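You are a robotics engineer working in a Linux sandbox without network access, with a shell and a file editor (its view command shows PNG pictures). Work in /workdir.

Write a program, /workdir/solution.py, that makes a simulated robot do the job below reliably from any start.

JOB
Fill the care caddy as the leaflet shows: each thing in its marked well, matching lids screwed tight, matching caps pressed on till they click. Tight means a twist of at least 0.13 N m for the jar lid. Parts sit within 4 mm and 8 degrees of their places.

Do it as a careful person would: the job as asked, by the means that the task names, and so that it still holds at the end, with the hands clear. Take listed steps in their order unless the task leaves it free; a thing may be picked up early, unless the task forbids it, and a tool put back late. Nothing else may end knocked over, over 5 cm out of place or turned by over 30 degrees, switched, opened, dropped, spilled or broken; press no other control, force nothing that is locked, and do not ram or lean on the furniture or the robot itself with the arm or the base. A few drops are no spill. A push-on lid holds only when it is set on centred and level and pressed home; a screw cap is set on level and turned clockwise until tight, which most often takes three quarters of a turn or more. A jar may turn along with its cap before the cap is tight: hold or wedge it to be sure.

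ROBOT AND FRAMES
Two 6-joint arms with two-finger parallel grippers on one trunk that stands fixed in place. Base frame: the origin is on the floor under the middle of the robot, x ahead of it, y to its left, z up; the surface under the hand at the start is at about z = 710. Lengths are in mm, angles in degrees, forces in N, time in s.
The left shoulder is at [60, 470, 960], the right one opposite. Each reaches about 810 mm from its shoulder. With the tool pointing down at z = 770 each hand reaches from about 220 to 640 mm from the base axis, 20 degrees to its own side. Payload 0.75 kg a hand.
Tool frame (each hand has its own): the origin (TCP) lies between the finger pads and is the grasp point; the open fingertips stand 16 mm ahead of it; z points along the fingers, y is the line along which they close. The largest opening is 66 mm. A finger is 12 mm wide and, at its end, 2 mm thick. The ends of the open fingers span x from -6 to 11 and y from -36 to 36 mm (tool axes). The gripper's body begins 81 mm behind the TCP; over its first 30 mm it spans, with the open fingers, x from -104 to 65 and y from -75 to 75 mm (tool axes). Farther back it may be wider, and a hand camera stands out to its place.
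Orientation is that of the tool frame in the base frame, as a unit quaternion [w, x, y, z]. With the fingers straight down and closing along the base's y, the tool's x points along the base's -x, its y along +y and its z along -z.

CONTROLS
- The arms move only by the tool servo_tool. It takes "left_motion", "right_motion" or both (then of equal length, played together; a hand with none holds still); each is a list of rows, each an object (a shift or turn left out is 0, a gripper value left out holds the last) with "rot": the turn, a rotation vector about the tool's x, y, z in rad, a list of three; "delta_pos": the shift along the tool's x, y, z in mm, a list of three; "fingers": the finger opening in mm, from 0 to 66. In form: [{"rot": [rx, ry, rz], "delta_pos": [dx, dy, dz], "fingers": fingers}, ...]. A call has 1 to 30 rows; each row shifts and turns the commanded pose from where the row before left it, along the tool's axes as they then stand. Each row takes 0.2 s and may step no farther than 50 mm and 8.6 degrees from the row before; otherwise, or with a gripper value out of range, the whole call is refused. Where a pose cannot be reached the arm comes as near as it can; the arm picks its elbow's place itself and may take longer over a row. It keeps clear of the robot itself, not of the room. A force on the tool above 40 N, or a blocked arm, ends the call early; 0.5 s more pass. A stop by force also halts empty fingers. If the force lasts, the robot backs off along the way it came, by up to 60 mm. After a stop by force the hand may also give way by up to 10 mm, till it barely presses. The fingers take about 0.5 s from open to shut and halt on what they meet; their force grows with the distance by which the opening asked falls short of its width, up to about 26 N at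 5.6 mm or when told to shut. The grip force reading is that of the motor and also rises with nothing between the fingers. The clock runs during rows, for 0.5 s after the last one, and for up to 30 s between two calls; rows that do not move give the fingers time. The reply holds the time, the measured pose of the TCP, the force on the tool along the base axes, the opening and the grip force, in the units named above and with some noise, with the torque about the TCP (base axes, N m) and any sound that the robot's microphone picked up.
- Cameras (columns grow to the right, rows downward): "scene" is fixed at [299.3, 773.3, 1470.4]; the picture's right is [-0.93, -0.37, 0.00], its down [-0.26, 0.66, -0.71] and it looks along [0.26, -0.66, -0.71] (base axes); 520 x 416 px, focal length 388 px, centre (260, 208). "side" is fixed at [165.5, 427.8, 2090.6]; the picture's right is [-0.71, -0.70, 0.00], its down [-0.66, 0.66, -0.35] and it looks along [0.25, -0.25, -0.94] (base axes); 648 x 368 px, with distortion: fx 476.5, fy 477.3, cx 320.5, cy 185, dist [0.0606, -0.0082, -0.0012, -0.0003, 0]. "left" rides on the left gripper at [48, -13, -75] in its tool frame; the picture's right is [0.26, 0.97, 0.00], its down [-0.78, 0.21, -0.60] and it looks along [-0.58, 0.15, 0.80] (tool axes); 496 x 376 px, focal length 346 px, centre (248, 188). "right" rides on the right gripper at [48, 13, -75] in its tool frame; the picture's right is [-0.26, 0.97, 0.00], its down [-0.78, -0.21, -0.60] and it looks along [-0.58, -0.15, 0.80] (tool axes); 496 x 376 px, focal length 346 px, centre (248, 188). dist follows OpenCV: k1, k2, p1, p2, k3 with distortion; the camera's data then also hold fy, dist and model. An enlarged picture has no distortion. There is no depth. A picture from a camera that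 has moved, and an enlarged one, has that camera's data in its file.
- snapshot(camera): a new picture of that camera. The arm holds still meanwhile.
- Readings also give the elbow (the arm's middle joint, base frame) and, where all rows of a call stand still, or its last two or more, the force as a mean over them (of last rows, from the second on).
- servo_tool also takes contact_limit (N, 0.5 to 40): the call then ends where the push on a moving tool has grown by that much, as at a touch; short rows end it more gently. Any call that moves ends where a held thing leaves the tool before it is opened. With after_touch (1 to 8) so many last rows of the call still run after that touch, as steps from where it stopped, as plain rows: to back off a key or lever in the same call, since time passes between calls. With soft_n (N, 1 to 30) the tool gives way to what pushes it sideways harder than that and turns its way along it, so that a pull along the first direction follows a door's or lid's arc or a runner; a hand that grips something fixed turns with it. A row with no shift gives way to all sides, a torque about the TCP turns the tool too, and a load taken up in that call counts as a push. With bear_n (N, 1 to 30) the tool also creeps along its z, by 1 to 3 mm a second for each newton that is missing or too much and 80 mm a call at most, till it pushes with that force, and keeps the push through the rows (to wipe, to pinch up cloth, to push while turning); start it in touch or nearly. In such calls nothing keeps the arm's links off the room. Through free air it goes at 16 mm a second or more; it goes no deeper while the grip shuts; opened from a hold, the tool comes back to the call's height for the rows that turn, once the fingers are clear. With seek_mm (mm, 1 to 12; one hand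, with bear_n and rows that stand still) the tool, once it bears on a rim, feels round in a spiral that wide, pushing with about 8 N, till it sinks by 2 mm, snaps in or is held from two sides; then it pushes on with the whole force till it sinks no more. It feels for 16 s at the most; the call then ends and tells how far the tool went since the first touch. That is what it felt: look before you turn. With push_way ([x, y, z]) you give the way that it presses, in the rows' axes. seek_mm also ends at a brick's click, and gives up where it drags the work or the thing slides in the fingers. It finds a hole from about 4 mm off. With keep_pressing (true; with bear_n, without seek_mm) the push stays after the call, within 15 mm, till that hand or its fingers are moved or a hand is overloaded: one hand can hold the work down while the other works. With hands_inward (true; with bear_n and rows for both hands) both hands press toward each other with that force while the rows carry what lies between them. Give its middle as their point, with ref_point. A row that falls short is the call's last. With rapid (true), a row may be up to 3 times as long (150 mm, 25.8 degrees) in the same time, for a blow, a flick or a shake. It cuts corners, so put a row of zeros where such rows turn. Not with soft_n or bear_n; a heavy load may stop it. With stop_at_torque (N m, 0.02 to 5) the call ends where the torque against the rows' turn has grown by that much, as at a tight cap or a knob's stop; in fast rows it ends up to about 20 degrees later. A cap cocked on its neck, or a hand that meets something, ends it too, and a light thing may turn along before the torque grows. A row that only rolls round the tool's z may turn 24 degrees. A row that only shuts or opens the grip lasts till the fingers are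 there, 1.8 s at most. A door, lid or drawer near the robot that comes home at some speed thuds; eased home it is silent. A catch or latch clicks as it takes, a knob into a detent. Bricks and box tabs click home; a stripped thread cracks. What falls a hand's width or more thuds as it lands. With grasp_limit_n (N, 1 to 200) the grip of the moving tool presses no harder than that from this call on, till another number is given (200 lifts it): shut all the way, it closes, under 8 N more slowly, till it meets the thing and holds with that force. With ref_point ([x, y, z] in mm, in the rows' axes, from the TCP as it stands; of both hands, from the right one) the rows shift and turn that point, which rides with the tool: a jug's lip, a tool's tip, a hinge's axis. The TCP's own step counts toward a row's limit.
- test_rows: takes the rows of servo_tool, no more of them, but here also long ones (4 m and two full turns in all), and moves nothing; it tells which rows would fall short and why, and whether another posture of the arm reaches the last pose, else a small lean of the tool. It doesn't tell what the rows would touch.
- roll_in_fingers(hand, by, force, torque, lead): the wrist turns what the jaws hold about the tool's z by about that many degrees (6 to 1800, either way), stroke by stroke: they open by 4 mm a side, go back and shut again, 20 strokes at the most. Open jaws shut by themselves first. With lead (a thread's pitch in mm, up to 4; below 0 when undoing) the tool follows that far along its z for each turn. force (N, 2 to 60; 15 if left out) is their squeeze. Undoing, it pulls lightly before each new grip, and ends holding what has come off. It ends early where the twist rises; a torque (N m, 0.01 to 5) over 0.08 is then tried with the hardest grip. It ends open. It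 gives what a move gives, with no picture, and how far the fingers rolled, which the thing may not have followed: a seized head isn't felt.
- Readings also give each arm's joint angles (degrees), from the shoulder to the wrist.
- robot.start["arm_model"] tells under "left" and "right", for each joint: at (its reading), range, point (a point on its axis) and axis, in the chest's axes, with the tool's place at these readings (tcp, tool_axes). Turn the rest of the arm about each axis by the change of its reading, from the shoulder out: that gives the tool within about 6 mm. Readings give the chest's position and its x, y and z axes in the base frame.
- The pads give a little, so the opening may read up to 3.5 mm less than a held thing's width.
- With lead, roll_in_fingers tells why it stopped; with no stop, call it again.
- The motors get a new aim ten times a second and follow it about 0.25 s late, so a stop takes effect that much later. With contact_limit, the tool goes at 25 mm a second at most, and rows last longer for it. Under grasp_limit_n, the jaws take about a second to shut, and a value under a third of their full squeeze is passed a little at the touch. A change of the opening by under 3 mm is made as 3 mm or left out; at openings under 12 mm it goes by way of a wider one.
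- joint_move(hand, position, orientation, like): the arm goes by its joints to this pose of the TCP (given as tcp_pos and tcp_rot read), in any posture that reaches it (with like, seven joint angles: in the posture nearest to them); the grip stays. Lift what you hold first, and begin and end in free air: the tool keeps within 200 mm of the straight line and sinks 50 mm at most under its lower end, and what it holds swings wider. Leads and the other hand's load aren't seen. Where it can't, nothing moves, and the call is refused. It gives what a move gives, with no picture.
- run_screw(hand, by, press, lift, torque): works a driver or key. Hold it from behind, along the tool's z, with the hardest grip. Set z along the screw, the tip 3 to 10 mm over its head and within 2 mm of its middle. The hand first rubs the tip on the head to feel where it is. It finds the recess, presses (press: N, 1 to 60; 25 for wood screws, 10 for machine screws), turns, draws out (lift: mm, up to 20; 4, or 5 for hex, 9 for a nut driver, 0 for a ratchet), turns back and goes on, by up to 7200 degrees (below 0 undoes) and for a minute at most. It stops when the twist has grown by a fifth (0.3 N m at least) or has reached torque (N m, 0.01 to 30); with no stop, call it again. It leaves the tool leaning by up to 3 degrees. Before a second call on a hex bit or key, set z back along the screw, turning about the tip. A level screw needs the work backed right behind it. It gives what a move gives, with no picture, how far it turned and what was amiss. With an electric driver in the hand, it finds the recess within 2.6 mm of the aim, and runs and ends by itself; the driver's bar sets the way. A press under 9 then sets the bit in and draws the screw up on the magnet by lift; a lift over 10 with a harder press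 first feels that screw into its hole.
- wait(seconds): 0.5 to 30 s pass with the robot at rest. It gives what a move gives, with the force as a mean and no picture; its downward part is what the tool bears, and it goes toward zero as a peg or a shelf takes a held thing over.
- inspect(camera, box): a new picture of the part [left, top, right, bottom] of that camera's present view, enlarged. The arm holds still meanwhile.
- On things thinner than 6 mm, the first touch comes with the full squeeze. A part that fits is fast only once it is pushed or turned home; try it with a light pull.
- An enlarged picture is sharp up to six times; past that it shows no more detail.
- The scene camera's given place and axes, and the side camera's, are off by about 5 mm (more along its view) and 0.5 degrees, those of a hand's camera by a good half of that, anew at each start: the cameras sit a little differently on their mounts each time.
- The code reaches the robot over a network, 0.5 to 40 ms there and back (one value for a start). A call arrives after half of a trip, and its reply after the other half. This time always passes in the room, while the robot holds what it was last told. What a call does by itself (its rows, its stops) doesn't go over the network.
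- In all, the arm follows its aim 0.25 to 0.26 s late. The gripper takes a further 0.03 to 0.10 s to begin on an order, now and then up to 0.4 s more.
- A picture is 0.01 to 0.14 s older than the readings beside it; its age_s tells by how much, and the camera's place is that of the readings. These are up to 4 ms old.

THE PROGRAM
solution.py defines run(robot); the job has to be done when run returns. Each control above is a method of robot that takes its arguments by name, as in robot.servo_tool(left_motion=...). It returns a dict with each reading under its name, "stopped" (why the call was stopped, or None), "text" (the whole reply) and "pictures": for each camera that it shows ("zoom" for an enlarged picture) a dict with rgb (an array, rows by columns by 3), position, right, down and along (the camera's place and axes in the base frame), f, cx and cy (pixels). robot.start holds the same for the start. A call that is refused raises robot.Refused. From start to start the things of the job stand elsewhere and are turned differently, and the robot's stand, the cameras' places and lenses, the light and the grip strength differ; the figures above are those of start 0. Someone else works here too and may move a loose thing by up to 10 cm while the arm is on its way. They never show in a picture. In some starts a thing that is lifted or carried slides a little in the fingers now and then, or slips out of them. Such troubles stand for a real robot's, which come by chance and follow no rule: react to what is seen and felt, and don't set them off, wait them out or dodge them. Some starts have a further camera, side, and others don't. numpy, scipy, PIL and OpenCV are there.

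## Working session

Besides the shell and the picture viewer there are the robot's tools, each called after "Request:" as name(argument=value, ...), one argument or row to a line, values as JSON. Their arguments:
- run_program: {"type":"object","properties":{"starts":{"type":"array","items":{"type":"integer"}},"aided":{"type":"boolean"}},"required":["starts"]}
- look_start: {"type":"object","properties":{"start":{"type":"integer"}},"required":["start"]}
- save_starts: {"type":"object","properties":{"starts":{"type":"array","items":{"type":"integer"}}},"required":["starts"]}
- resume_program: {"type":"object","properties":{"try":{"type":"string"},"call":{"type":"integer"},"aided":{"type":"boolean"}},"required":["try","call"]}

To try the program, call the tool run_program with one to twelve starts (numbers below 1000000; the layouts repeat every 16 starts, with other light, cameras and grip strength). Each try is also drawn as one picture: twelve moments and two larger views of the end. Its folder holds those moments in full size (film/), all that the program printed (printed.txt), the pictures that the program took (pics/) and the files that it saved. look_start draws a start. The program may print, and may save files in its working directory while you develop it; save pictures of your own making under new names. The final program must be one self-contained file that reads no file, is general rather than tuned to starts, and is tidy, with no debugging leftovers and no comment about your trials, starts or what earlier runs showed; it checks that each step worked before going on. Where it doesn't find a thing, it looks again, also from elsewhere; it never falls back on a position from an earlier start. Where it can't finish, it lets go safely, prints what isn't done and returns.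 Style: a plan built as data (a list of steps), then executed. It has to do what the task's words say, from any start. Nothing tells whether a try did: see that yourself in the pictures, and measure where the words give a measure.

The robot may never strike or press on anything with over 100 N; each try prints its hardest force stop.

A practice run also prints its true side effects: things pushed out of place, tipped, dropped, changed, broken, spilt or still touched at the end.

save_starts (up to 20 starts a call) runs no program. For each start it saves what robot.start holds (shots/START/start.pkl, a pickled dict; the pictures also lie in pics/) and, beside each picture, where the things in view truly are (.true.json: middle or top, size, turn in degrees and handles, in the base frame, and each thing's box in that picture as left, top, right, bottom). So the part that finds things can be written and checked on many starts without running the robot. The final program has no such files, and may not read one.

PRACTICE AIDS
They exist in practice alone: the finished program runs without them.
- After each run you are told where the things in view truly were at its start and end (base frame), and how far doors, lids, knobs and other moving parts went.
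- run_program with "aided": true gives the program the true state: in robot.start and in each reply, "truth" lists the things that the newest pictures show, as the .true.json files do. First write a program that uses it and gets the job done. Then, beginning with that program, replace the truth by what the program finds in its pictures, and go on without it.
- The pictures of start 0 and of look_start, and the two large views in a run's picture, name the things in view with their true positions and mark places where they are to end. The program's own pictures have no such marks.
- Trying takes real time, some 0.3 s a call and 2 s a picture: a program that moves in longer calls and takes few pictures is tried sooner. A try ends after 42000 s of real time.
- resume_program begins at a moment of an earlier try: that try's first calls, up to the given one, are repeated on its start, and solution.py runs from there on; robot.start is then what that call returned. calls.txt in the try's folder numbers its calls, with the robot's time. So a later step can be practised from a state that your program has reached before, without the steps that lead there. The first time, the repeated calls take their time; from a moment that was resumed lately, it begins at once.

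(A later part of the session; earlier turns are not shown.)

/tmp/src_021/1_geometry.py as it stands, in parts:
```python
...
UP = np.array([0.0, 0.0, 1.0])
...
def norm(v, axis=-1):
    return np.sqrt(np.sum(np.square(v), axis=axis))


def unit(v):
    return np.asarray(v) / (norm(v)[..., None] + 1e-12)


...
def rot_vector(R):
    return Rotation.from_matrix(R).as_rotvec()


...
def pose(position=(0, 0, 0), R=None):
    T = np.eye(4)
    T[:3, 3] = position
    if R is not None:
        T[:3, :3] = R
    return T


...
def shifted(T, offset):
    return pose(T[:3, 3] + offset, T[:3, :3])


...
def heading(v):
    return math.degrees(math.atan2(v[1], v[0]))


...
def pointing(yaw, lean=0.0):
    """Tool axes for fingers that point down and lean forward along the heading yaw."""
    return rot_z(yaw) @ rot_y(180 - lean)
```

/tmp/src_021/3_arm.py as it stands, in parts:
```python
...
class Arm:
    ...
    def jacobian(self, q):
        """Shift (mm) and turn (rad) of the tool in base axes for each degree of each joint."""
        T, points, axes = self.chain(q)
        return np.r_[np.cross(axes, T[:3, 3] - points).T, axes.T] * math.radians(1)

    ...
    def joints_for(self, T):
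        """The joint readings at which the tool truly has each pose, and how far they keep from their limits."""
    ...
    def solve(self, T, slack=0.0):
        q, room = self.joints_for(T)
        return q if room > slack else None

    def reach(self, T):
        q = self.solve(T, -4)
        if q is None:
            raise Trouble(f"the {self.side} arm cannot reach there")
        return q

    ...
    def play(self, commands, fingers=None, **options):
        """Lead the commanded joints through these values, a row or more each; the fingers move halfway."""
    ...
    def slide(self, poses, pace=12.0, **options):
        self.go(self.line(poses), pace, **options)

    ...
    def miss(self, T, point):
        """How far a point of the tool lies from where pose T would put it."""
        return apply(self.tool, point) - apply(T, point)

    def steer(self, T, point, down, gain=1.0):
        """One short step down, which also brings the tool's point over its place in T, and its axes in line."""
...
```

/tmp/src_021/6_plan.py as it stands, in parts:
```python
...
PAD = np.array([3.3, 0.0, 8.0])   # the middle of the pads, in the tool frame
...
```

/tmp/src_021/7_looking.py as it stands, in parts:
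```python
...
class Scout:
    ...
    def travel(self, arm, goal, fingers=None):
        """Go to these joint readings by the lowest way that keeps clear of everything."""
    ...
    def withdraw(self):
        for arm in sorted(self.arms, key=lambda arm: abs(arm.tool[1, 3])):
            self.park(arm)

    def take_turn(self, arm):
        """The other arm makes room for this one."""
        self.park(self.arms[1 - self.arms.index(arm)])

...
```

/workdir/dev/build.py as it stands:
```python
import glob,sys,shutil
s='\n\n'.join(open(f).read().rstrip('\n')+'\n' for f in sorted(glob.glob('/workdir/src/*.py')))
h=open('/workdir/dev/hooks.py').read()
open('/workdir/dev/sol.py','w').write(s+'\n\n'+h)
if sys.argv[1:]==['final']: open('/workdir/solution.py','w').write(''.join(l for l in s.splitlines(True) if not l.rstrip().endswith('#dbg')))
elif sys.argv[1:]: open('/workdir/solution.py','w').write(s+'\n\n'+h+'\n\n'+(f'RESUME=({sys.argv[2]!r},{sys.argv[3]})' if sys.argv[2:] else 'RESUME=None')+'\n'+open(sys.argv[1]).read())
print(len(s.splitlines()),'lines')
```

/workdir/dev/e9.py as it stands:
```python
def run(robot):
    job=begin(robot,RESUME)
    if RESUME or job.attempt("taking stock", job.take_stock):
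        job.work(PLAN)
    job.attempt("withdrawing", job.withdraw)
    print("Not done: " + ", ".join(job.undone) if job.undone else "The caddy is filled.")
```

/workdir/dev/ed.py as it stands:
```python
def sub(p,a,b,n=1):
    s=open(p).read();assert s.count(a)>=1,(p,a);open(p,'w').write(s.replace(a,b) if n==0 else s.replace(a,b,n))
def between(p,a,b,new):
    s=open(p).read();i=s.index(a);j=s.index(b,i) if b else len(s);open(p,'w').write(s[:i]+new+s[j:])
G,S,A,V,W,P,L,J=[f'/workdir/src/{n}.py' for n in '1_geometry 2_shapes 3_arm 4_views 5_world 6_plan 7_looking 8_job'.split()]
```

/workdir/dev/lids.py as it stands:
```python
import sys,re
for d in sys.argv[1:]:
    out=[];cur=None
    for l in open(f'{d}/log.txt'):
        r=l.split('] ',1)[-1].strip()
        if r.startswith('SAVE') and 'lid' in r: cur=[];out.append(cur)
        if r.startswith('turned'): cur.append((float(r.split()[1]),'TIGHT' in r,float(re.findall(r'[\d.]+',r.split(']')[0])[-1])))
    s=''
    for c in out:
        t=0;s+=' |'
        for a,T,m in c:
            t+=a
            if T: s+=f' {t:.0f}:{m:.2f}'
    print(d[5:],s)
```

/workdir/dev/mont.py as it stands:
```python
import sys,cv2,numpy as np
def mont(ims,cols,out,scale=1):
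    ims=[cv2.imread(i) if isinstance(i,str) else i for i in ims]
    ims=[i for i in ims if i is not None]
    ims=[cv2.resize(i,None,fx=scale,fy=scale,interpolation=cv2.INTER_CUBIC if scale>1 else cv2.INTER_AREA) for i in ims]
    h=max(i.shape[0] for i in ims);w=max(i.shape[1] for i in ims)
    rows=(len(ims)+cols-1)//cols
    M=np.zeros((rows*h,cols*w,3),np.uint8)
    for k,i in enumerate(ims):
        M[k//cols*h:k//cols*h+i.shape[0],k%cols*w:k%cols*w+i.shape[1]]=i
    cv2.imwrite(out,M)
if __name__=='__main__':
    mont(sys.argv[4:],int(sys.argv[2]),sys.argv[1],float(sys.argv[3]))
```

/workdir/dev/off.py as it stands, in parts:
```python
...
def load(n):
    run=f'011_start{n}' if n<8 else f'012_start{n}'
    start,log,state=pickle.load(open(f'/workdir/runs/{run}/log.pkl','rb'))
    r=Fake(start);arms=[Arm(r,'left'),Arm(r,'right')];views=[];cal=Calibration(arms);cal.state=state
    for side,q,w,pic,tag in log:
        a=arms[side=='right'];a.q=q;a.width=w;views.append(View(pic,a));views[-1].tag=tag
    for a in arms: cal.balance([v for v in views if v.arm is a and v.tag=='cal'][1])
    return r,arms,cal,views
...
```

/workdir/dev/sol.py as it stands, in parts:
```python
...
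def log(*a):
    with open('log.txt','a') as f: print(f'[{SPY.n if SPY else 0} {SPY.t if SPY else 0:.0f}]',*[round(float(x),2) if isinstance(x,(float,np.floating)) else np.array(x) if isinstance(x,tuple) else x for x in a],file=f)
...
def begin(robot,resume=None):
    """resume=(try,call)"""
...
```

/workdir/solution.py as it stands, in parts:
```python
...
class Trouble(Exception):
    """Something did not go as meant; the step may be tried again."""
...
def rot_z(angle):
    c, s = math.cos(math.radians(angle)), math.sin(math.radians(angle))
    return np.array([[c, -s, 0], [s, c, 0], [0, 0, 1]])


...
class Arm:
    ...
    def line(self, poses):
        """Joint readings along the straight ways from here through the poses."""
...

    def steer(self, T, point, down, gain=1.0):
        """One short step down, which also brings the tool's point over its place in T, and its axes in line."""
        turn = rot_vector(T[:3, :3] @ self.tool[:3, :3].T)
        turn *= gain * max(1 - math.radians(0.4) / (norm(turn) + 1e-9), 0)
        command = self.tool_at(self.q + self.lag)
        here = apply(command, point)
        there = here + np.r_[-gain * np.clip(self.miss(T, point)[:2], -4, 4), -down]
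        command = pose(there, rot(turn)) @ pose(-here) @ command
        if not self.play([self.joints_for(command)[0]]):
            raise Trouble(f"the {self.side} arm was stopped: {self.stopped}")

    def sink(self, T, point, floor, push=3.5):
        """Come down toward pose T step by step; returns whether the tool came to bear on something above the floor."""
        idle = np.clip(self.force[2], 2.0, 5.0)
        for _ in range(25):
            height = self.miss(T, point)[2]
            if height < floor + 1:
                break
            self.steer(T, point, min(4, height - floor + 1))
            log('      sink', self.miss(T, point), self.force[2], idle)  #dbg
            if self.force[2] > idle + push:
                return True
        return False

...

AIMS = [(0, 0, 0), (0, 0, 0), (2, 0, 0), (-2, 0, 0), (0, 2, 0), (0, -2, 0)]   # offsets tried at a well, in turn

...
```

```bash
cd /workdir; awk -F'[][ ]' '$2>=636 && $2<=790' runs/021_start29/log.txt | grep -v 'travel\|caddy' | cut -c1-120 | sed 's/  */ /g' | sed 's/^\[[0-9]* [0-9]*\] in \[/[/' | tr '\n' ' ' | sed 's/ \[\([0-9]* [0-9]*\)\] /\n[\1] /g'
```

```text
[636 936] turned 129.65 of 130 M [-0.04 0.02 0.18] F [-16.7 14.9 3.6] off [-0.85 0. -0.71] 35.9
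[641 941] in place yellow lid 0.58 [0.6 0.94] [-0.62 0.62 3.68] 0.55
[641 941] stroke left 10.0 130 [-0.62 0.98 1.2 ] 2.1 [-0.25 -0.45 -1.66] 1.8 [ 0.53 -1.08 0.91] 2.1 [ 1.96 -2.04 1.55] 2.1 [-0.46 1.67 -7.43] 0.2 [-1.94 2.49 -6.6 ] -2.5
[651 955] at grasp [-1.94 2.49 -6.6 ] -2.5 [ 4.74 -1.1 3.66] 2.2 [ 0.89 0.92 -1.35] 2.8 [-0.99 1.8 -0.9 ] 2.9 [-1.13 1.01 -2.13] 2.2 [-0.21 -0.8 -1.33] 2.4
[657 960] at grasp [-0.21 -0.8 -1.33] 2.4
[659 962] closed 36.5 38 33.2 [ 0.32 -1.18 -1.42]
[660 968] turned 129.82 of 130 M [ 0.02 -0.11 0.16] F [-16.2 15. 1.5] off [ 0.94 -0.84 -1.03] 36.5
[665 974] in place yellow lid 0.59 [0.61 0.95] [-0.05 0.04 3.01] 0.47
[665 974] stroke left 10.0 130 [-1.13 1.34 -2.33] 2.6 [-0.1 -0.16 -2.09] 1.5 [ 0.25 -0.36 1.05] 3.2 [ 1.93 -1.77 3.02] 2.9 [-0.78 1.13 -6.84] 0.7 [-2.17 3.39 -4.83] -0.7
[675 987] at grasp [-2.17 3.39 -4.83] -0.7 [-0.84 0.28 -5.82] 1.0 [-2.27 1.38 -1.27] 1.6 [ 0.59 -0.31 3.17] 1.2 [ 1.09 -1.16 3.25] 2.4 [ 1.4 -1.59 0.73] 1.6 [-1.24 1.12 -7.84] -0.8
[682 993] at grasp [-1.24 1.12 -7.84] -0.8 [-0.96 0.6 -0.42] 1.5 [ 0.17 -1.3 2.39] 2.6 [ 2.54 -2.19 3.13] 3.2 [-1.7 2.01 -7.85] -1.4 [-3.28 3.14 -5.64] -1.7 [ 1.75 -1.09 7.32] 0.8
[689 1000] at grasp [ 1.75 -1.09 7.32] 0.8
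[692 1004] TROUBLE yellow lid the fingers did not get round it
[696 1009] stroke left 10.0 130 [-2.44 2.91 -3.68] 2.9 [-0.39 -0.99 -0.17] 3.4 [ 1.23 -1.44 2.96] 2.9 [ 0.92 0.12 -1.36] 1.0
[704 1016] at grasp [ 0.92 0.12 -1.36] 1.0
[706 1019] closed 36.9 38 33.2 [ 0.52 1.04 -1.66]
[707 1027] turned 130.1 of 130 M [ 0.03 -0.11 0.14] F [-17.2 16.4 4.6] off [-1.45 -0.4 -1.14] 36.9
[712 1033] in place yellow lid 0.55 [0.57 0.95] [ 0.23 -0.31 2.05] 0.4
[712 1033] stroke left 10.0 130 [-3.27 1.96 -4.43] 2.2 [-0.46 0.84 -0.29] 2.6 [ 1.08 -0.8 0.46] 1.6 [ 1.06 -0.41 -1.9 ] -0.5 [ 0.97 0.48 -3.27] -1.2 [-0.86 2.3 -4.74] -1.1
[722 1046] at grasp [-0.86 2.3 -4.74] -1.1 [ 0.23 2.12 -1.62] 1.5 [ 1.03 0.74 -0.08] 2.4 [ 2. -2.33 1.82] 2.4 [-1.21 0.32 -7.27] -1.5 [-4.11 1.98 -8.82] -4.7 [-4.11 2.5 -5.55] -5.7
[729 1052] at grasp [-4.11 2.5 -5.55] -5.7 [-1.54 1.04 -8.8 ] -1.6 [-0.82 -0.38 4.79] 1.6 [-0. -1.53 2.36] 2.9 [ 1.92 -1.37 1.8 ] 3.2 [-0.93 2.03 -6.86] 0.9 [0.38 2.07 3.33] 1.5
[736 1058] at grasp [0.38 2.07 3.33] 1.5
[738 1060] closed 36.7 38 33.3 [0.91 1.37 3.52]
[739 1068] turned 129.18 of 130 M [-0.05 -0.09 0.39] F [-15. 12.8 3.8] off [-1.28 -0.17 -1.23] 36.7
[744 1075] in place yellow lid 0.6 [0.62 0.94] [ 0.09 -0. 0.88] 0.4
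[744 1075] stroke left 10.0 130 [ 0.54 -0.76 2.32] 2.8 [-0.06 -0.82 0.36] 2.5 [-1.55 0.4 -1.74] 2.6 [-1.01 2.66 -3.97] 1.6 [1.57 1.06 0.01] 2.1
[753 1088] at grasp [1.57 1.06 0.01] 2.1
[755 1090] closed 36.1 38 32.9 [2. 0.5 0. ]
[756 1091] STOPPED servo_tool stopped in row 4 (left hand): the torque grew by the amount asked; the commanded pose is n
[756 1091] stiff at 7.92
[758 1093] turned 9.54 of 130 TIGHT [0.27 0.73] F [ 5.2 -9.4 -1.8] off [ 0.58 0.38 -0.07] 35.9
[763 1099] in place yellow lid 0.47 [0.5 0.91] [-0.51 -0.04 1.18] 0.41
[763 1099] stroke left 10.0 130 [ 0.9 0.51 -5.05] -1.4 [-0.12 1.81 -4.99] -2.1 [ 1.51 -0.52 7.95] 2.0 [ 2.76 -2.58 5.09] 2.8 [-0.06 0.47 -7.58] 0.8 [-1.21 2.44 -6.88] -3.7
[773 1108] at grasp [-1.21 2.44 -6.88] -3.7 [ 2. 0.92 -1.26] 1.9 [ 2.71 -0.81 1.86] 2.1 [-1.45 2.61 -7.55] -1.4 [-1.58 2.38 0.52] -0.7 [ 1.41 -1.44 5.31] 1.7 [ 1.74 -1.97 0.1 ] 1.9
[780 1114] at grasp [ 1.74 -1.97 0.1 ] 1.9
[782 1117] closed 36.5 38 33.2 [ 1.72 -1.63 -0.8 ]
[783 1118] STOPPED servo_tool stopped in row 4 (left hand): the torque grew by the amount asked; the commanded pose is n
[783 1118] stiff at 8.38
[785 1120] turned 9.5 of 130 TIGHT [0.16 0.85] F [ 13.3 -17.4 -0.1] off [1.32 1.24 0.7 ] 36.1
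[790 1125] in place yellow lid 0.47 [0.5 0.91] [-0.53 0.08 1.11] 0.38
[790 1125] SAVE 790 soft brush
[790 1125] hop soft brush left lean 5.0 open 47.0 None 2.69 
```

```bash
cd /workdir; grep -h 'stuck\|lowered\|in place.*\(bottle\|cap\)\|grip\|hop' runs/021_start18/log.txt | awk -F'[][ ]' '$2>=880' | sed 's/ F .*//; s/  */ /g' | cut -c1-110; python3 dev/mont.py v/a.png 3 1 $(ls runs/021_start18/d/*.jpg | awk -F'[/_]' '$5>=1100 && $5<=1240' | head -9)
```

```text
[880 1203] lowered off [1.38 0.52 1.66] rot [0.11 0.07 0.14]
[885 1209] hop cleaner bottle left lean 14.99 open 54.0 None 2.68
[898 1227] grip 0.58 foot [-1.55 0.37 1.06] turn [-0.33 -0.04 -0.02] w 31.6
[902 1232] grip 0.42 foot [-0.05 -0.02 0.15] turn [-0.02 -0.01 -0.11] w 31.6
[913 1241] lowered off [ 1.38 -0.19 -0.45] rot [-0.13 0.25 0.29]
[918 1246] in place cleaner bottle 0.55 [0.76 0.58] [ 0.49 -0.08 0.68] 0.24
[918 1246] hop protector bottle left lean -24.91 open 54.0 None 3.98
[930 1259] grip 0.32 foot [-0.29 0.2 0.62] turn [ 0.04 -0.01 -0.01] w 31.6
[935 1270] grip 0.4 foot [-0.4 0.42 -0.14] turn [-0.35 -0.38 -0.14] w 31.6
[945 1277] lowered off [ 0.41 -1.12 -0.35] rot [-0.06 0.3 -0.07]
[950 1283] in place protector bottle 0.43 [0.64 0.49] [ 0.39 -0.58 0.45] 0.05
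[950 1283] hop freshener bottle left lean -40.02 open 54.0 None 6.39
[962 1298] grip 0.41 foot [ 0.14 -0.03 0.87] turn [-0.05 -0.06 -0.04] w 31.6
[966 1306] grip 0.41 foot [-0.17 0.12 -0.15] turn [-0.08 -0.18 -0.07] w 31.6
[975 1313] lowered off [ 0.74 -0.09 0.44] rot [0.21 0.45 0.12]
[980 1319] in place freshener bottle 0.44 [0.7 0.43] [-0.72 0.02 0.92] 0.63
[980 1319] hop green cap left lean 15.0 open 51.0 None 2.54
[1000 1344] grip 0.56 foot [-1.08 -0.03 0.14] turn [ 0.04 -0. -0.02] w 29.2
[1004 1351] grip 0.67 foot [ 0.02 -0.04 -0.09] turn [ 0.02 0.05 -0.01] w 29.2
[1019 1362] lowered off [ 3.15 -1.58 1.82] rot [-0.25 -0.6 0.19]
[1030 1372] in place green cap 0.73 [0.84 0.8 ] [ 0.61 -0.38 0.36] 0.04
[1030 1372] hop orange cap left lean 25.0 open 51.0 None 3.39
[1042 1386] grip 0.53 foot [-0.7 -0.06 0.15] turn [ 0.04 0. -0.02] w 29.6
[1046 1394] grip 0.62 foot [ 0.07 -0.03 0. ] turn [ 0.04 0. -0.02] w 29.6
[1058 1402] lowered off [ 1.44 -0.78 1.19] rot [-0.63 -0.88 -0.27]
[1072 1414] in place orange cap 0.77 [0.86 0.85] [ 0.61 -0.52 1.43] 0.05
[1092 1431] hop pink cap left lean 34.99 open 51.0 None 4.57
[1104 1446] grip 0.67 foot [-1.14 -0.03 0.93] turn [ 0.07 0. -0.05] w 29.6
[1108 1454] grip 0.6 foot [-0.01 -0.02 0.22] turn [ 0.06 -0.09 -0.05] w 29.6
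[1121 1463] stuck off [-0.15 -0.65 9.13] rot [-0.27 -0.31 0.05]
[1125 1467] grip 0.6 foot [-0.02 0.01 0.07] turn [ 0.05 -0.02 -0.04] w 29.6
[1141 1479] stuck off [ 0.87 -1.76 9.19] rot [-0.51 -0.62 -0.08]
[1145 1482] grip 0.57 foot [ 0. -0.01 -0.02] turn [ 0.03 0.06 -0.02] w 29.6
[1161 1494] stuck off [ 3.92 -1.24 8.71] rot [-0.58 -0.81 -0.01]
[1165 1497] grip 0.6 foot [ 0.04 0.01 -0.03] turn [ 0.05 0.41 -0.04] w 29.6
[1184 1512] stuck off [-1.7 -0.88 9.01] rot [-0.42 -0.24 0.09]
[1188 1515] grip 0.59 foot [ 0.05 -0.02 -0.08] turn [ 0.04 0.24 -0.03] w 29.6
[1203 1526] stuck off [0.25 1.42 9.07] rot [-0.32 -0.45 -0.13]
[1207 1529] grip 0.59 foot [ 0.02 -0.02 -0.06] turn [ 0.06 0.11 -0.04] w 29.6
[1220 1539] lowered off [ 4.02 -2.76 2.33] rot [-0.45 -1.03 0.17]
[1236 1552] in place pink cap 0.63 [0.78 0.7 ] [ 0.09 -0.13 1.39] 0.26
[1273 1591] in place green cap 0.74 [0.81 0.87] [ 0.46 -0.48 1.09] 0.12
[1273 1591] in place orange cap 0.77 [0.84 0.88] [ 0.49 -0.23 1.15] 0.25
[1273 1591] in place pink cap 0.66 [0.77 0.77] [-0.89 -0.36 1.13] 0.07
```

View /workdir/v/a.png

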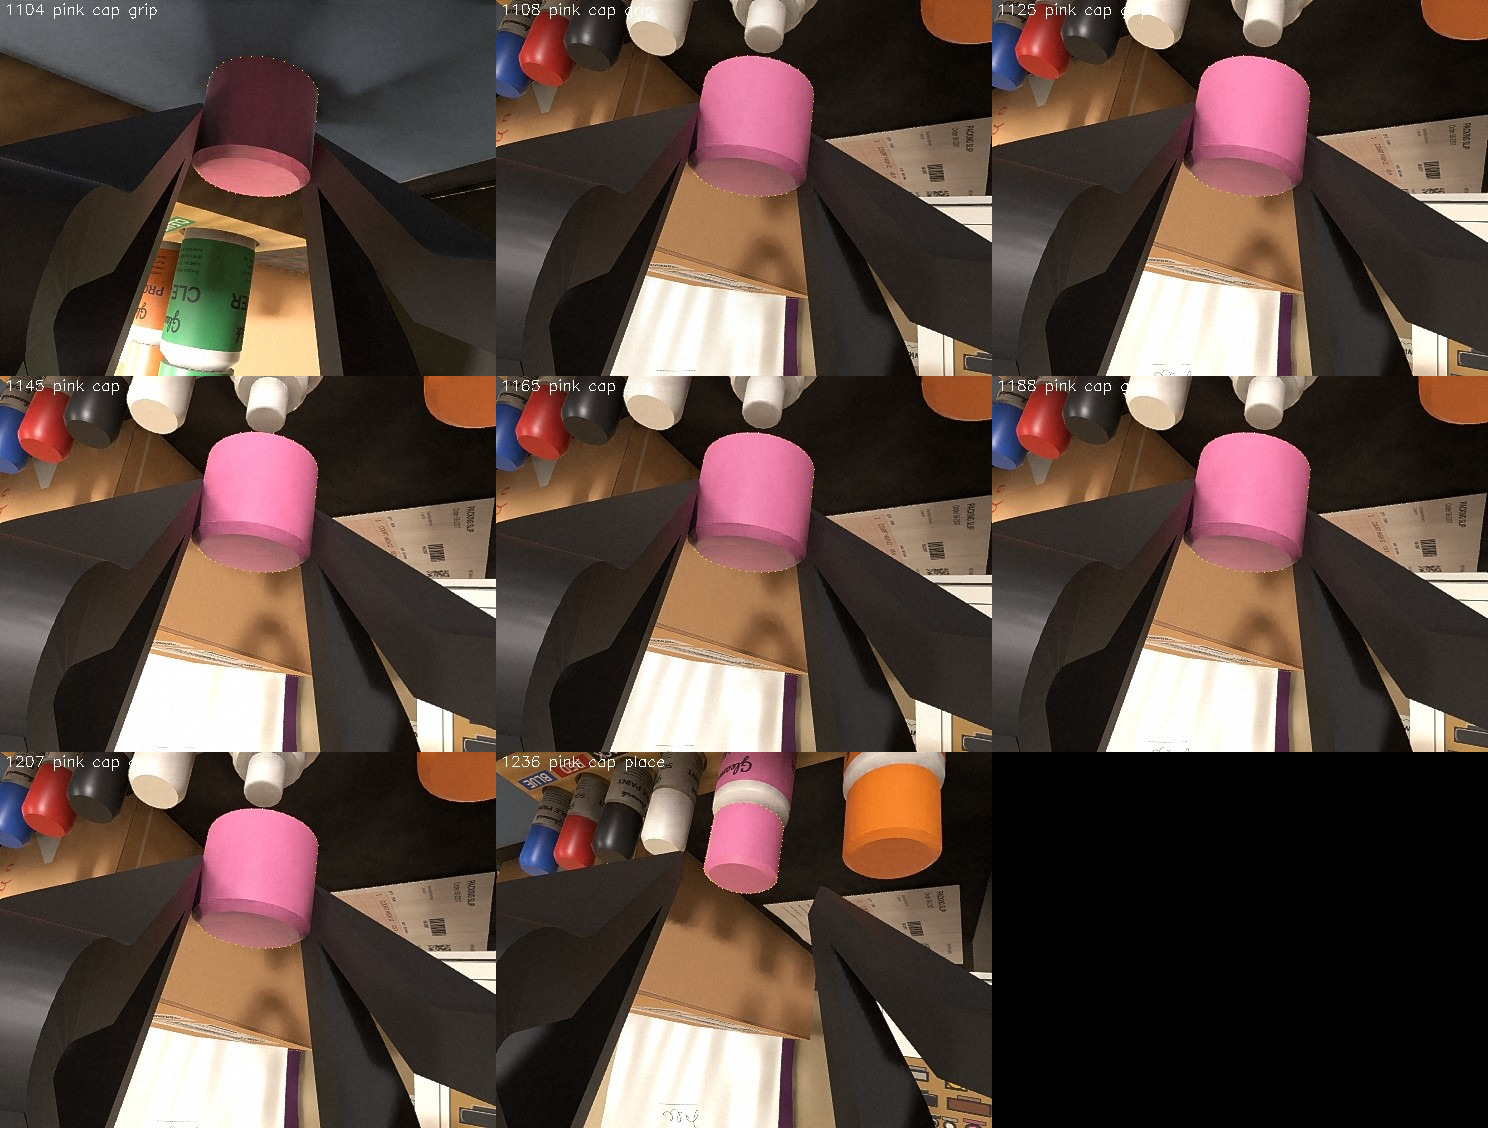

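```bash
cd /workdir; cat > dev/t33.py <<'E'
import re,glob,sys,numpy as np
np.set_printoptions(precision=1,suppress=True,linewidth=200)
def nums(s): return np.array([float(x) for x in re.findall(r'-?\d+\.?\d*(?:e-?\d+)?',s)])
AIMS=[(0,0),(0,0),(2,0),(-2,0),(0,2),(0,-2)]
res={}
for f in sorted(glob.glob('/workdir/runs/02[01]_*/log.txt')):
    cur=[];k=0
    for l in open(f):
        r=l.split('] ',1)[-1].strip()
        if r.startswith('hop'): name=r.split()[2];side=r.split()[3];lean=float(r.split()[5]);k=0;cur=[]
        elif r.startswith('sink'): cur.append(nums(r)[:4])
        elif r.startswith(('stuck','lowered')):
            a=np.array(cur);cur=[];rim={'cap':9,'lid':9}.get(name,20)
            i=np.argmax(a[:,2]<rim+0.8) if (a[:,2]<rim+.8).any() else len(a)-1
            j=max(i-1,0);t=np.clip((a[j,2]-rim)/(a[j,2]-a[i,2]+1e-6),0,1)
            at=a[j,:2]+t*(a[i,:2]-a[j,:2])+AIMS[k%6];k+=1
            res.setdefault(name,[]).append((r.startswith('lowered'),at,f.split('/')[3][9:],side,lean))
for name,v in res.items():
    print(name,len(v),'stuck',sum(not x[0] for x in v))
    if name=='cap':
        for ok in (True,False): print(ok,' '.join(f'{x[2]}{x[1]}'.replace('[ ','[').replace('  ',' ') for x in v if x[0]==ok))
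E
python3 dev/t33.py; awk -F'[][ ]' '$2>=1108 && $2<=1141' runs/021_start18/log.txt | grep 'sink\|stuck' | cut -c1-70 | sed 's/  */ /g'
```

```text
jar 30 stuck 0
lid 32 stuck 2
brush 30 stuck 0
eraser 12 stuck 2
dauber 44 stuck 4
bottle 30 stuck 0
cap 45 stuck 15
True 1[0.6 0.2] 1[0.6 1.9] 1[0.4 -0.9] 14[0.4 -0.6] 14[0.3 0.3] 14[0.7 0.5] 7[-0.6 -0.7] 7[1.3 1. ] 7[0.1 1. ] 9[0.1 0.3] 9[-0.4 -0.7] 9[0.9 -0.7] 17[-1.  0.5] 17[0.3 -0.3] 17[-1. -1.] 18[-0.2 0.4] 18[-1.  0.3] 18[0.3 -1.2] 27[0.7 0.1] 27[-1.8 0.4] 27[-0.1 -0.2] 29[-1.4 -1.3] 29[-0.7 1.5] 29[0.9 -1.1] 31[-1.1 1. ] 31[-0.2 1. ] 31[1.1 0.3] 36[0.1 -0.4] 36[-0.7 -0.1] 36[-1.8 -0.4]
False 14[-0.8 -0.6] 7[3.6 -1.1] 18[0.5 0.8] 18[0.6 -0.3] 18[4.3 -1.1] 18[-1.2 -1.8] 18[2.5 3.2] 29[0.9 -2.1] 29[-1.7 0.5] 29[4.3 -1.3] 29[-0.3 -0.8] 29[2.3 -2.3] 31[-0.8 0.4] 31[2.4 -1.5] 36[0.6 -0.1]
[1110 1455] sink [ 2.66 -2.3 29.98] 3.0 2.0
[1111 1456] sink [-0.85 1.22 16.88] 0.2 2.0
[1112 1457] sink [-0.83 1.22 16.28] 1.8 2.0
[1113 1458] sink [ 0.22 0.77 11.97] 0.6 2.0
[1114 1458] sink [0.61 0.87 7.98] 3.2 2.0
[1115 1459] sink [ 2.96 -0.31 9.2 ] 2.8 2.0
[1116 1460] sink [ 5.09 -1.74 9.57] 6.9 2.0
[1118 1461] sink [2.21 0.07 9.27] 6.1 4.1
[1119 1462] sink [0.76 0.1 9.15] 6.5 4.1
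[1120 1463] sink [ 0.49 -0.25 9.16] 9.3 4.1
[1121 1463] stuck off [-0.15 -0.65 9.13] rot [-0.27 -0.31 0.05] F
[1127 1468] sink [ 2.12 -1.7 39.46] 2.5 2.0
[1128 1469] sink [ 0.56 0.12 30.04] 0.7 2.0
[1129 1470] sink [ 0.97 1.03 26.88] 1.3 2.0
[1130 1471] sink [ 1.58 0.61 27.11] 2.6 2.0
[1131 1472] sink [ 0.76 1.08 25.2 ] 1.4 2.0
[1132 1472] sink [ 0.1 1.73 19.1 ] 2.5 2.0
[1133 1473] sink [-0.82 2.15 11.59] 2.4 2.0
[1134 1474] sink [ 0.69 -0.51 8.8 ] 0.6 2.0
[1135 1474] sink [ 2.18 -2.54 10.09] 3.1 2.0
[1136 1475] sink [ 2.26 -2.76 9.14] 5.4 2.0
[1137 1476] sink [ 0.58 -2.22 9.34] 5.6 2.0
[1139 1477] sink [ 0.77 -1.17 9.1 ] 6.4 5.0
[1140 1478] sink [ 1.59 -2.61 8.99] 9.3 5.0
[1141 1479] stuck off [ 0.87 -1.76 9.19] rot [-0.51 -0.62 -0.08] F
```

```bash
cd /workdir; cat > dev/e10.py <<'E'
def steer2(self,T,point,down,turnw,damp,forbid,gain=1.0):
    J=self.jacobian(self.q+self.errors[3:9])
    J[:3]+=np.cross(J[3:].T,self.tool[:3,:3]@point).T
    wish=np.r_[-gain*np.clip(self.miss(T,point)[:2],-4,4),-down,rot_vector(T[:3,:3]@self.tool[:3,:3].T)]
    w=np.r_[1,1,1,[math.degrees(turnw)]*3]
    D=np.array([0.3,damp,damp,0.3,0.3,0.3])
    for _ in range(2):
        A=J*w[:,None];dq=np.linalg.solve(A.T@A+np.diag(D**2),A.T@(wish*w))
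        if not forbid or dq[1]>=0 or down<0: break
        D[1]=1000
    self.play([self.q+self.lag+dq])
VARS={'old':None,'a':(1.0,1.0,True),'b':(0.6,1.5,True),'c':(2.0,0.5,True),'d':(1.0,2.0,False)}
def run(robot):
    job=begin(robot,None);job.withdraw();out=[];rng=np.random.default_rng(1)
    for side,p,lean in (('left',(515,25,850),10),('left',(585,10,850),35),('right',(585,-20,850),45),('right',(450,-200,850),5)):
        arm=job.arms[side=='right'];job.take_turn(arm);p=np.array(p,float)
        base=pose(p,pointing(heading(p-arm.shoulder),lean));job.travel(arm,arm.reach(base@pose(-60*UP)),30)
        for rep in range(7):
            for name,v in VARS.items():
                tool=shifted(base,rng.uniform(-4,4,3))
                arm.slide([tool@pose(-50*UP)]);arm.slide([tool@pose(-14*UP)]);seq=[]
                for back in (9,5,2,0,0):
                    aim=tool@pose(-back*UP);d=arm.miss(aim,PAD)[2]
                    arm.steer(aim,PAD,d) if v is None else steer2(arm,aim,PAD,d,*v)
                    seq.append(np.r_[arm.miss(aim,PAD),np.degrees(norm(rot_vector(aim[:3,:3]@arm.tool[:3,:3].T)))])
                seq2=[]
                arm.slide([shifted(tool,45*UP)]);arm.slide([shifted(tool,28*UP)])
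                for k in range(7):
                    arm.steer(tool,PAD,4) if v is None else steer2(arm,tool,PAD,4,*v)
                    seq2.append(np.r_[arm.miss(tool,PAD),np.degrees(norm(rot_vector(tool[:3,:3]@arm.tool[:3,:3].T)))])
                out.append((side,lean,name,np.array(seq),np.array(seq2)))
        pickle.dump(out,open('out.pkl','wb'))
E
python3 dev/build.py dev/e10.py; cat > dev/t34.py <<'E'
import pickle,sys,numpy as np
np.set_printoptions(precision=1,suppress=True,linewidth=200)
out=[o for f in sys.argv[1:] for o in pickle.load(open(f+'/out.pkl','rb'))]
for key in [*dict.fromkeys((o[0],o[1]) for o in out),None]:
    print(key)
    for name in dict.fromkeys(o[2] for o in out):
        s=np.array([o[3] for o in out if o[2]==name and key in (None,(o[0],o[1]))]);t=np.array([o[4] for o in out if o[2]==name and key in (None,(o[0],o[1]))])
        n=np.linalg.norm(s[:,3:,:3],axis=2);l=np.linalg.norm(t[:,2:,:2],axis=2)
        print(f'  {name:4}grasp',np.percentile(n,[50,90,100]),'zmin',s[:,:,2].min().round(1),'rot',np.percentile(s[:,3:,3],[50,100]),' sink lat',np.percentile(l,[50,80,95]),'dz',np.percentile(-np.diff(t[:,:,2]),[5,50,95,100]),'rot',np.percentile(t[:,2:,3],[50,100]))
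E
```

```text
2072 lines
```

Request:
run_program(
  starts=[29],
)

```text
start 29: the program crashed; ended at 7 s after 2 calls; force stops 0; side effects: none; picture: runs/022_start29/film.png
truly, at the start (base frame, mm): care caddy middle [564.0, 50.0, 730.0], turned -90.0 degrees; cleaner bottle middle [644.0, 350.0, 763.0], turned -90.0 degrees; protector bottle middle [673.0, 300.0, 763.0], turned 167.0 degrees; freshener bottle middle [644.0, 420.0, 763.0], turned -90.0 degrees; paint dauber middle [650.0, -275.0, 755.0], turned -90.0 degrees; paint dauber middle [659.0, -172.0, 755.0], turned -138.0 degrees; paint dauber middle [650.0, -330.0, 755.0], turned -90.0 degrees; paint dauber middle [591.0, -179.0, 755.0], turned -73.0 degrees; soft sneaker brush middle [456.0, 268.0, 736.0], turned -165.0 degrees; medium sneaker brush middle [449.0, 409.0, 736.0], turned 4.0 degrees; stiff sneaker brush middle [434.0, 501.0, 723.0], turned -11.0 degrees; cream jar middle [588.0, -250.0, 738.0], turned -90.0 degrees; cream jar middle [557.0, -347.0, 738.0], turned -159.0 degrees; cream jar middle [410.0, 5.0, 737.0], turned -41.0 degrees; suede eraser middle [407.0, -235.0, 733.0], turned 168.0 degrees; spray cap middle [411.0, 213.0, 727.0], turned -15.0 degrees
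truly, at the end (base frame, mm): care caddy middle [564.0, 50.0, 730.0], turned -90.0 degrees; cleaner bottle middle [644.0, 350.0, 763.0], turned -90.0 degrees; protector bottle middle [673.0, 300.0, 763.0], turned 167.0 degrees; freshener bottle middle [644.0, 420.0, 763.0], turned -90.0 degrees; paint dauber middle [650.0, -275.0, 755.0], turned -90.0 degrees; paint dauber middle [659.0, -172.0, 755.0], turned -138.0 degrees; paint dauber middle [650.0, -330.0, 755.0], turned -90.0 degrees; paint dauber middle [591.0, -179.0, 755.0], turned -73.0 degrees; soft sneaker brush middle [456.0, 268.0, 736.0], turned -165.0 degrees; medium sneaker brush middle [449.0, 409.0, 736.0], turned 4.0 degrees; stiff sneaker brush middle [434.0, 501.0, 723.0], turned -11.0 degrees; cream jar middle [588.0, -250.0, 738.0], turned -90.0 degrees; cream jar middle [557.0, -347.0, 738.0], turned -159.0 degrees; cream jar middle [410.0, 5.0, 737.0], turned -41.0 degrees; suede eraser middle [407.0, -235.0, 733.0], turned 168.0 degrees; spray cap middle [411.0, 213.0, 727.0], turned -15.0 degrees
Traceback (most recent call last):
  File "solution.py", line 2141, in run
    base=pose(p,pointing(heading(p-arm.shoulder),lean));job.travel(arm,arm.reach(base@pose(-60*UP)),30)
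                                                                       ~~~~~~~~~^^^^^^^^^^^^^^^^^^^
  File "solution.py", line 371, in reach
    raise Trouble(f"the {self.side} arm cannot reach there")
<run_path>.Trouble: the left arm cannot reach there
```

```bash
cd /workdir; python3 dev/t34.py runs/022_start29
```

```text
Traceback (most recent call last):
  File "/workdir/dev/t34.py", line 3, in <module>
    out=[o for f in sys.argv[1:] for o in pickle.load(open(f+'/out.pkl','rb'))]
                                                      ~~~~^^^^^^^^^^^^^^^^^^^
FileNotFoundError: [Errno 2] No such file or directory: 'runs/022_start29/out.pkl'
```

```bash
cd /workdir; python3 - <<'E'
import sys; sys.path.insert(0,'/workdir/dev')
from ed import *
sub('dev/e10.py',"base=pose(p,pointing(heading(p-arm.shoulder),lean));job.travel","""base=pose(p,pointing(heading(p-arm.shoulder),lean))
        while min(arm.joints_for(T)[1] for T in (base,base@pose(-60*UP),shifted(base,50*UP)))<7: base=shifted(base,-3*unit((p-arm.shoulder)*[1,1,0]))
        print(base[:3,3],arm.solve(base));job.travel""")
sub('dev/e10.py',"(515,25,850)","(480,110,800)");sub('dev/e10.py',"(585,10,850)","(585,10,820)");sub('dev/e10.py',"(585,-20,850)","(585,-20,820)");sub('dev/e10.py',"(450,-200,850)","(420,-150,800)")
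E
python3 dev/build.py dev/e10.py
```

```text
2072 lines
```

Request:
run_program(
  starts=[29],
)

```text
start 29: the program ran to its end; ended at 2059 s after 2247 calls; force stops 0; side effects: none; picture: runs/023_start29/film.png
truly, at the start (base frame, mm): care caddy middle [564.0, 50.0, 730.0], turned -90.0 degrees; cleaner bottle middle [644.0, 350.0, 763.0], turned -90.0 degrees; protector bottle middle [673.0, 300.0, 763.0], turned 167.0 degrees; freshener bottle middle [644.0, 420.0, 763.0], turned -90.0 degrees; paint dauber middle [650.0, -275.0, 755.0], turned -90.0 degrees; paint dauber middle [659.0, -172.0, 755.0], turned -138.0 degrees; paint dauber middle [650.0, -330.0, 755.0], turned -90.0 degrees; paint dauber middle [591.0, -179.0, 755.0], turned -73.0 degrees; soft sneaker brush middle [456.0, 268.0, 736.0], turned -165.0 degrees; medium sneaker brush middle [449.0, 409.0, 736.0], turned 4.0 degrees; stiff sneaker brush middle [434.0, 501.0, 723.0], turned -11.0 degrees; cream jar middle [588.0, -250.0, 738.0], turned -90.0 degrees; cream jar middle [557.0, -347.0, 738.0], turned -159.0 degrees; cream jar middle [410.0, 5.0, 737.0], turned -41.0 degrees; suede eraser middle [407.0, -235.0, 733.0], turned 168.0 degrees; spray cap middle [411.0, 213.0, 727.0], turned -15.0 degrees
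truly, at the end (base frame, mm): care caddy middle [564.0, 50.0, 730.0], turned -90.0 degrees; cleaner bottle middle [644.0, 350.0, 763.0], turned -90.0 degrees; protector bottle middle [673.0, 300.0, 763.0], turned 167.0 degrees; freshener bottle middle [644.0, 420.0, 763.0], turned -90.0 degrees; paint dauber middle [650.0, -275.0, 755.0], turned -90.0 degrees; paint dauber middle [659.0, -172.0, 755.0], turned -138.0 degrees; paint dauber middle [650.0, -330.0, 755.0], turned -90.0 degrees; paint dauber middle [591.0, -179.0, 755.0], turned -73.0 degrees; soft sneaker brush middle [456.0, 268.0, 736.0], turned -165.0 degrees; medium sneaker brush middle [449.0, 409.0, 736.0], turned 4.0 degrees; stiff sneaker brush middle [434.0, 501.0, 723.0], turned -11.0 degrees; cream jar middle [588.0, -250.0, 738.0], turned -90.0 degrees; cream jar middle [557.0, -347.0, 738.0], turned -159.0 degrees; cream jar middle [410.0, 5.0, 737.0], turned -41.0 degrees; suede eraser middle [407.0, -235.0, 733.0], turned 168.0 degrees; spray cap middle [411.0, 213.0, 727.0], turned -15.0 degrees
[480. 110. 800.] [40.6  44.14 73.06  0.   52.8  -0.  ]
[585.  10. 820.] [41.22 61.14 42.16 -0.   41.7  -0.  ]
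[585. -20. 820.] [40.6  54.15 60.72  0.   20.13 -0.  ]
[ 420. -150.  800.] [41.63 34.69 90.71  0.   49.6  -0.  ]
```

```bash
cd /workdir; python3 dev/t34.py runs/023_start29
```

```text
('left', 10)
  old grasp [2.2 3.9 4.3] zmin -3.7 rot [0.4 0.6]  sink lat [1.  2.1 2.9] dz [2.2 4.2 7.  7.5] rot [0.4 1. ]
  a   grasp [1.9 3.8 4.2] zmin -2.2 rot [0.5 0.9]  sink lat [0.8 1.4 1.8] dz [2.4 3.9 5.6 6.5] rot [0.3 0.6]
  b   grasp [1.7 3.3 3.4] zmin -3.0 rot [0.3 1.1]  sink lat [1.  1.7 2. ] dz [2.1 3.8 6.4 7.1] rot [0.2 0.8]
  c   grasp [2.  3.7 5.7] zmin -3.7 rot [0.4 0.8]  sink lat [1.1 1.9 3. ] dz [1.6 3.8 6.5 8.2] rot [0.4 0.8]
  d   grasp [1.8 2.4 3.1] zmin -3.0 rot [0.6 0.9]  sink lat [0.8 2.  2.6] dz [0.9 3.5 5.5 6.1] rot [0.4 1.3]
('left', 35)
  old grasp [1.6 1.9 3. ] zmin -1.5 rot [0.4 0.8]  sink lat [1.1 2.4 3.2] dz [-0.5  2.4 11.  15.4] rot [0.4 1.1]
  a   grasp [1.4 2.3 2.6] zmin -3.3 rot [1.5 1.8]  sink lat [1.4 1.9 2.7] dz [-0.   4.   7.9  8.4] rot [0.5 1.2]
  b   grasp [2.7 4.8 5.7] zmin -5.0 rot [2.2 3.1]  sink lat [1.3 2.  2.4] dz [0.7 3.3 7.3 7.5] rot [0.6 1.3]
  c   grasp [1.3 2.5 2.8] zmin -2.0 rot [0.4 0.7]  sink lat [1.2 1.7 2.6] dz [-0.5  4.2  7.4 10.7] rot [0.3 1. ]
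  d   grasp [2.5 3.8 4.9] zmin -3.5 rot [2.  2.7]  sink lat [1.5 2.2 3. ] dz [-0.3  3.5  8.8 10.2] rot [0.4 1.2]
('right', 45)
  old grasp [1.5 2.9 3.3] zmin -1.4 rot [0.4 0.5]  sink lat [1.5 2.2 2.7] dz [1.3 4.8 8.7 9. ] rot [0.5 1. ]
  a   grasp [1.3 2.3 3.3] zmin -1.7 rot [1.3 1.5]  sink lat [1.3 2.  2.7] dz [0.4 4.2 7.2 7.8] rot [0.4 0.9]
  b   grasp [1.4 2.3 2.5] zmin -3.5 rot [2.8 3.4]  sink lat [1.  1.4 2.1] dz [0.2 4.  6.5 7.5] rot [0.5 1.3]
  c   grasp [1.3 2.1 2.8] zmin -1.9 rot [0.4 0.7]  sink lat [1.4 2.2 3. ] dz [2.2 4.6 7.9 9.3] rot [0.4 1. ]
  d   grasp [1.6 2.  2.8] zmin -3.7 rot [2.4 2.8]  sink lat [1.1 1.8 2.2] dz [0.3 4.1 7.1 8. ] rot [0.4 0.9]
('right', 5)
  old grasp [1.3 3.4 5. ] zmin -3.6 rot [0.3 0.8]  sink lat [1.2 1.9 3.3] dz [1.3 4.3 5.8 7.3] rot [0.3 0.9]
  a   grasp [1.6 2.8 3.9] zmin -3.0 rot [0.3 0.8]  sink lat [1.3 1.6 2.4] dz [2.6 4.1 5.6 6.9] rot [0.3 0.6]
  b   grasp [1.5 3.1 4.9] zmin -3.8 rot [0.3 1. ]  sink lat [1.3 1.9 2.5] dz [2.1 3.8 5.1 6.5] rot [0.3 1.2]
  c   grasp [2.4 3.1 3.8] zmin -3.1 rot [0.4 0.6]  sink lat [1.3 2.2 2.9] dz [2.  3.9 5.8 6.2] rot [0.3 0.9]
  d   grasp [2.1 2.7 3.5] zmin -2.3 rot [0.4 0.9]  sink lat [0.8 1.7 2.3] dz [2.  3.9 5.6 6.8] rot [0.3 0.8]
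None
  old grasp [1.7 3.3 5. ] zmin -3.7 rot [0.4 0.8]  sink lat [1.2 2.2 3.1] dz [ 0.2  4.3  8.7 15.4] rot [0.4 1.1]
  a   grasp [1.5 2.8 4.2] zmin -3.3 rot [0.7 1.8]  sink lat [1.2 1.8 2.6] dz [0.8 4.  6.9 8.4] rot [0.3 1.2]
  b   grasp [1.7 3.5 5.7] zmin -5.0 rot [1.3 3.4]  sink lat [1.1 1.8 2.4] dz [1.1 3.8 7.1 7.5] rot [0.4 1.3]
  c   grasp [1.6 3.3 5.7] zmin -3.7 rot [0.4 0.8]  sink lat [1.2 2.  3. ] dz [ 0.9  4.   7.3 10.7] rot [0.4 1. ]
  d   grasp [1.8 3.1 4.9] zmin -3.7 rot [1.3 2.8]  sink lat [1.1 2.  2.7] dz [ 0.4  3.8  7.  10.2] rot [0.4 1.3]
```

```bash
cd /workdir; cat > /tmp/e.py <<'E'
import sys; sys.path.insert(0,'/workdir/dev')
from ed import *
between(A,'    def steer(self','    def sink(self','''    def steer(self, T, point, down):
        """One short step down, which also brings the tool's point over its place in T, and its axes in line.

        The shoulder sticks when it turns back, so on the way down the other joints make up for it.
        """
        J, tool = self.jacobian(self.q + self.errors[3:9]), self.tool
        J[:3] += np.cross(J[3:].T, tool[:3, :3] @ point).T
        wish = np.r_[-np.clip(self.miss(T, point)[:2], -4, 4), -down, rot_vector(T[:3, :3] @ tool[:3, :3].T)]
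        weighted = J.T * np.repeat([1, 75 ** 2], 3)
        for shoulder in (0.7, 1e6):
            step = np.linalg.solve(weighted @ J + np.diag([0.1, shoulder, 0.7, 0.1, 0.1, 0.1]), weighted @ wish)
            if step[1] >= 0 or down < 0:
                break
        if not self.play([self.q + self.lag + step]):
            raise Trouble(f"the {self.side} arm was stopped: {self.stopped}")

''')
sub(J,'''AIMS = [(0, 0, 0), (0, 0, 0), (2, 0, 0), (-2, 0, 0), (0, 2, 0), (0, -2, 0)]   # offsets tried at a well, in turn''',
'''# The offsets that are tried, in turn, where a part does not go in.
AIMS = [np.zeros(3)] * 3 + [rot_z(135 * k) @ [1.5 + k / 7, 0, 0] for k in range(8)]''')
E
python3 /tmp/e.py; python3 dev/build.py dev/e9.py; awk -F'[][ ]' '$2>=130 && $2<=250' runs/021_start29/log.txt | grep 'hop\|STOP\|find\|drawn' | tail -8 | cut -c1-140 | sed 's/  */ /g'
```

```text
2078 lines
[135 187] find black dauber 0.32 [ 664.8 -166.88 754.93] [ 0. -0. 1.]
[135 187] hop yellow jar left lean 10.3 open 60.0 [328. 420. 710.] 10.75
[164 255] hop green cap left lean 0.54 open 51.0 [328. 332. 710.] 10.76
[199 301] drawn [-35.43 4.22 3.77] [ 15.5 -12.2 -5.9] [567.29 54.06 -89.43]
[203 306] hop purple jar right lean 15.0 open 60.0 [280. 0. 710.] 8.18
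[218 337] STOPPED servo_tool stopped in row 11 (right hand): the held thing left the tool; the commanded pose is now the measured one
[229 351] find purple jar 0.53 [ 481.85 -177.33 738.35] [-0. -0. 1.]
[229 351] hop purple jar right lean 4.98 open 60.0 [280. 0. 710.] 7.69
```

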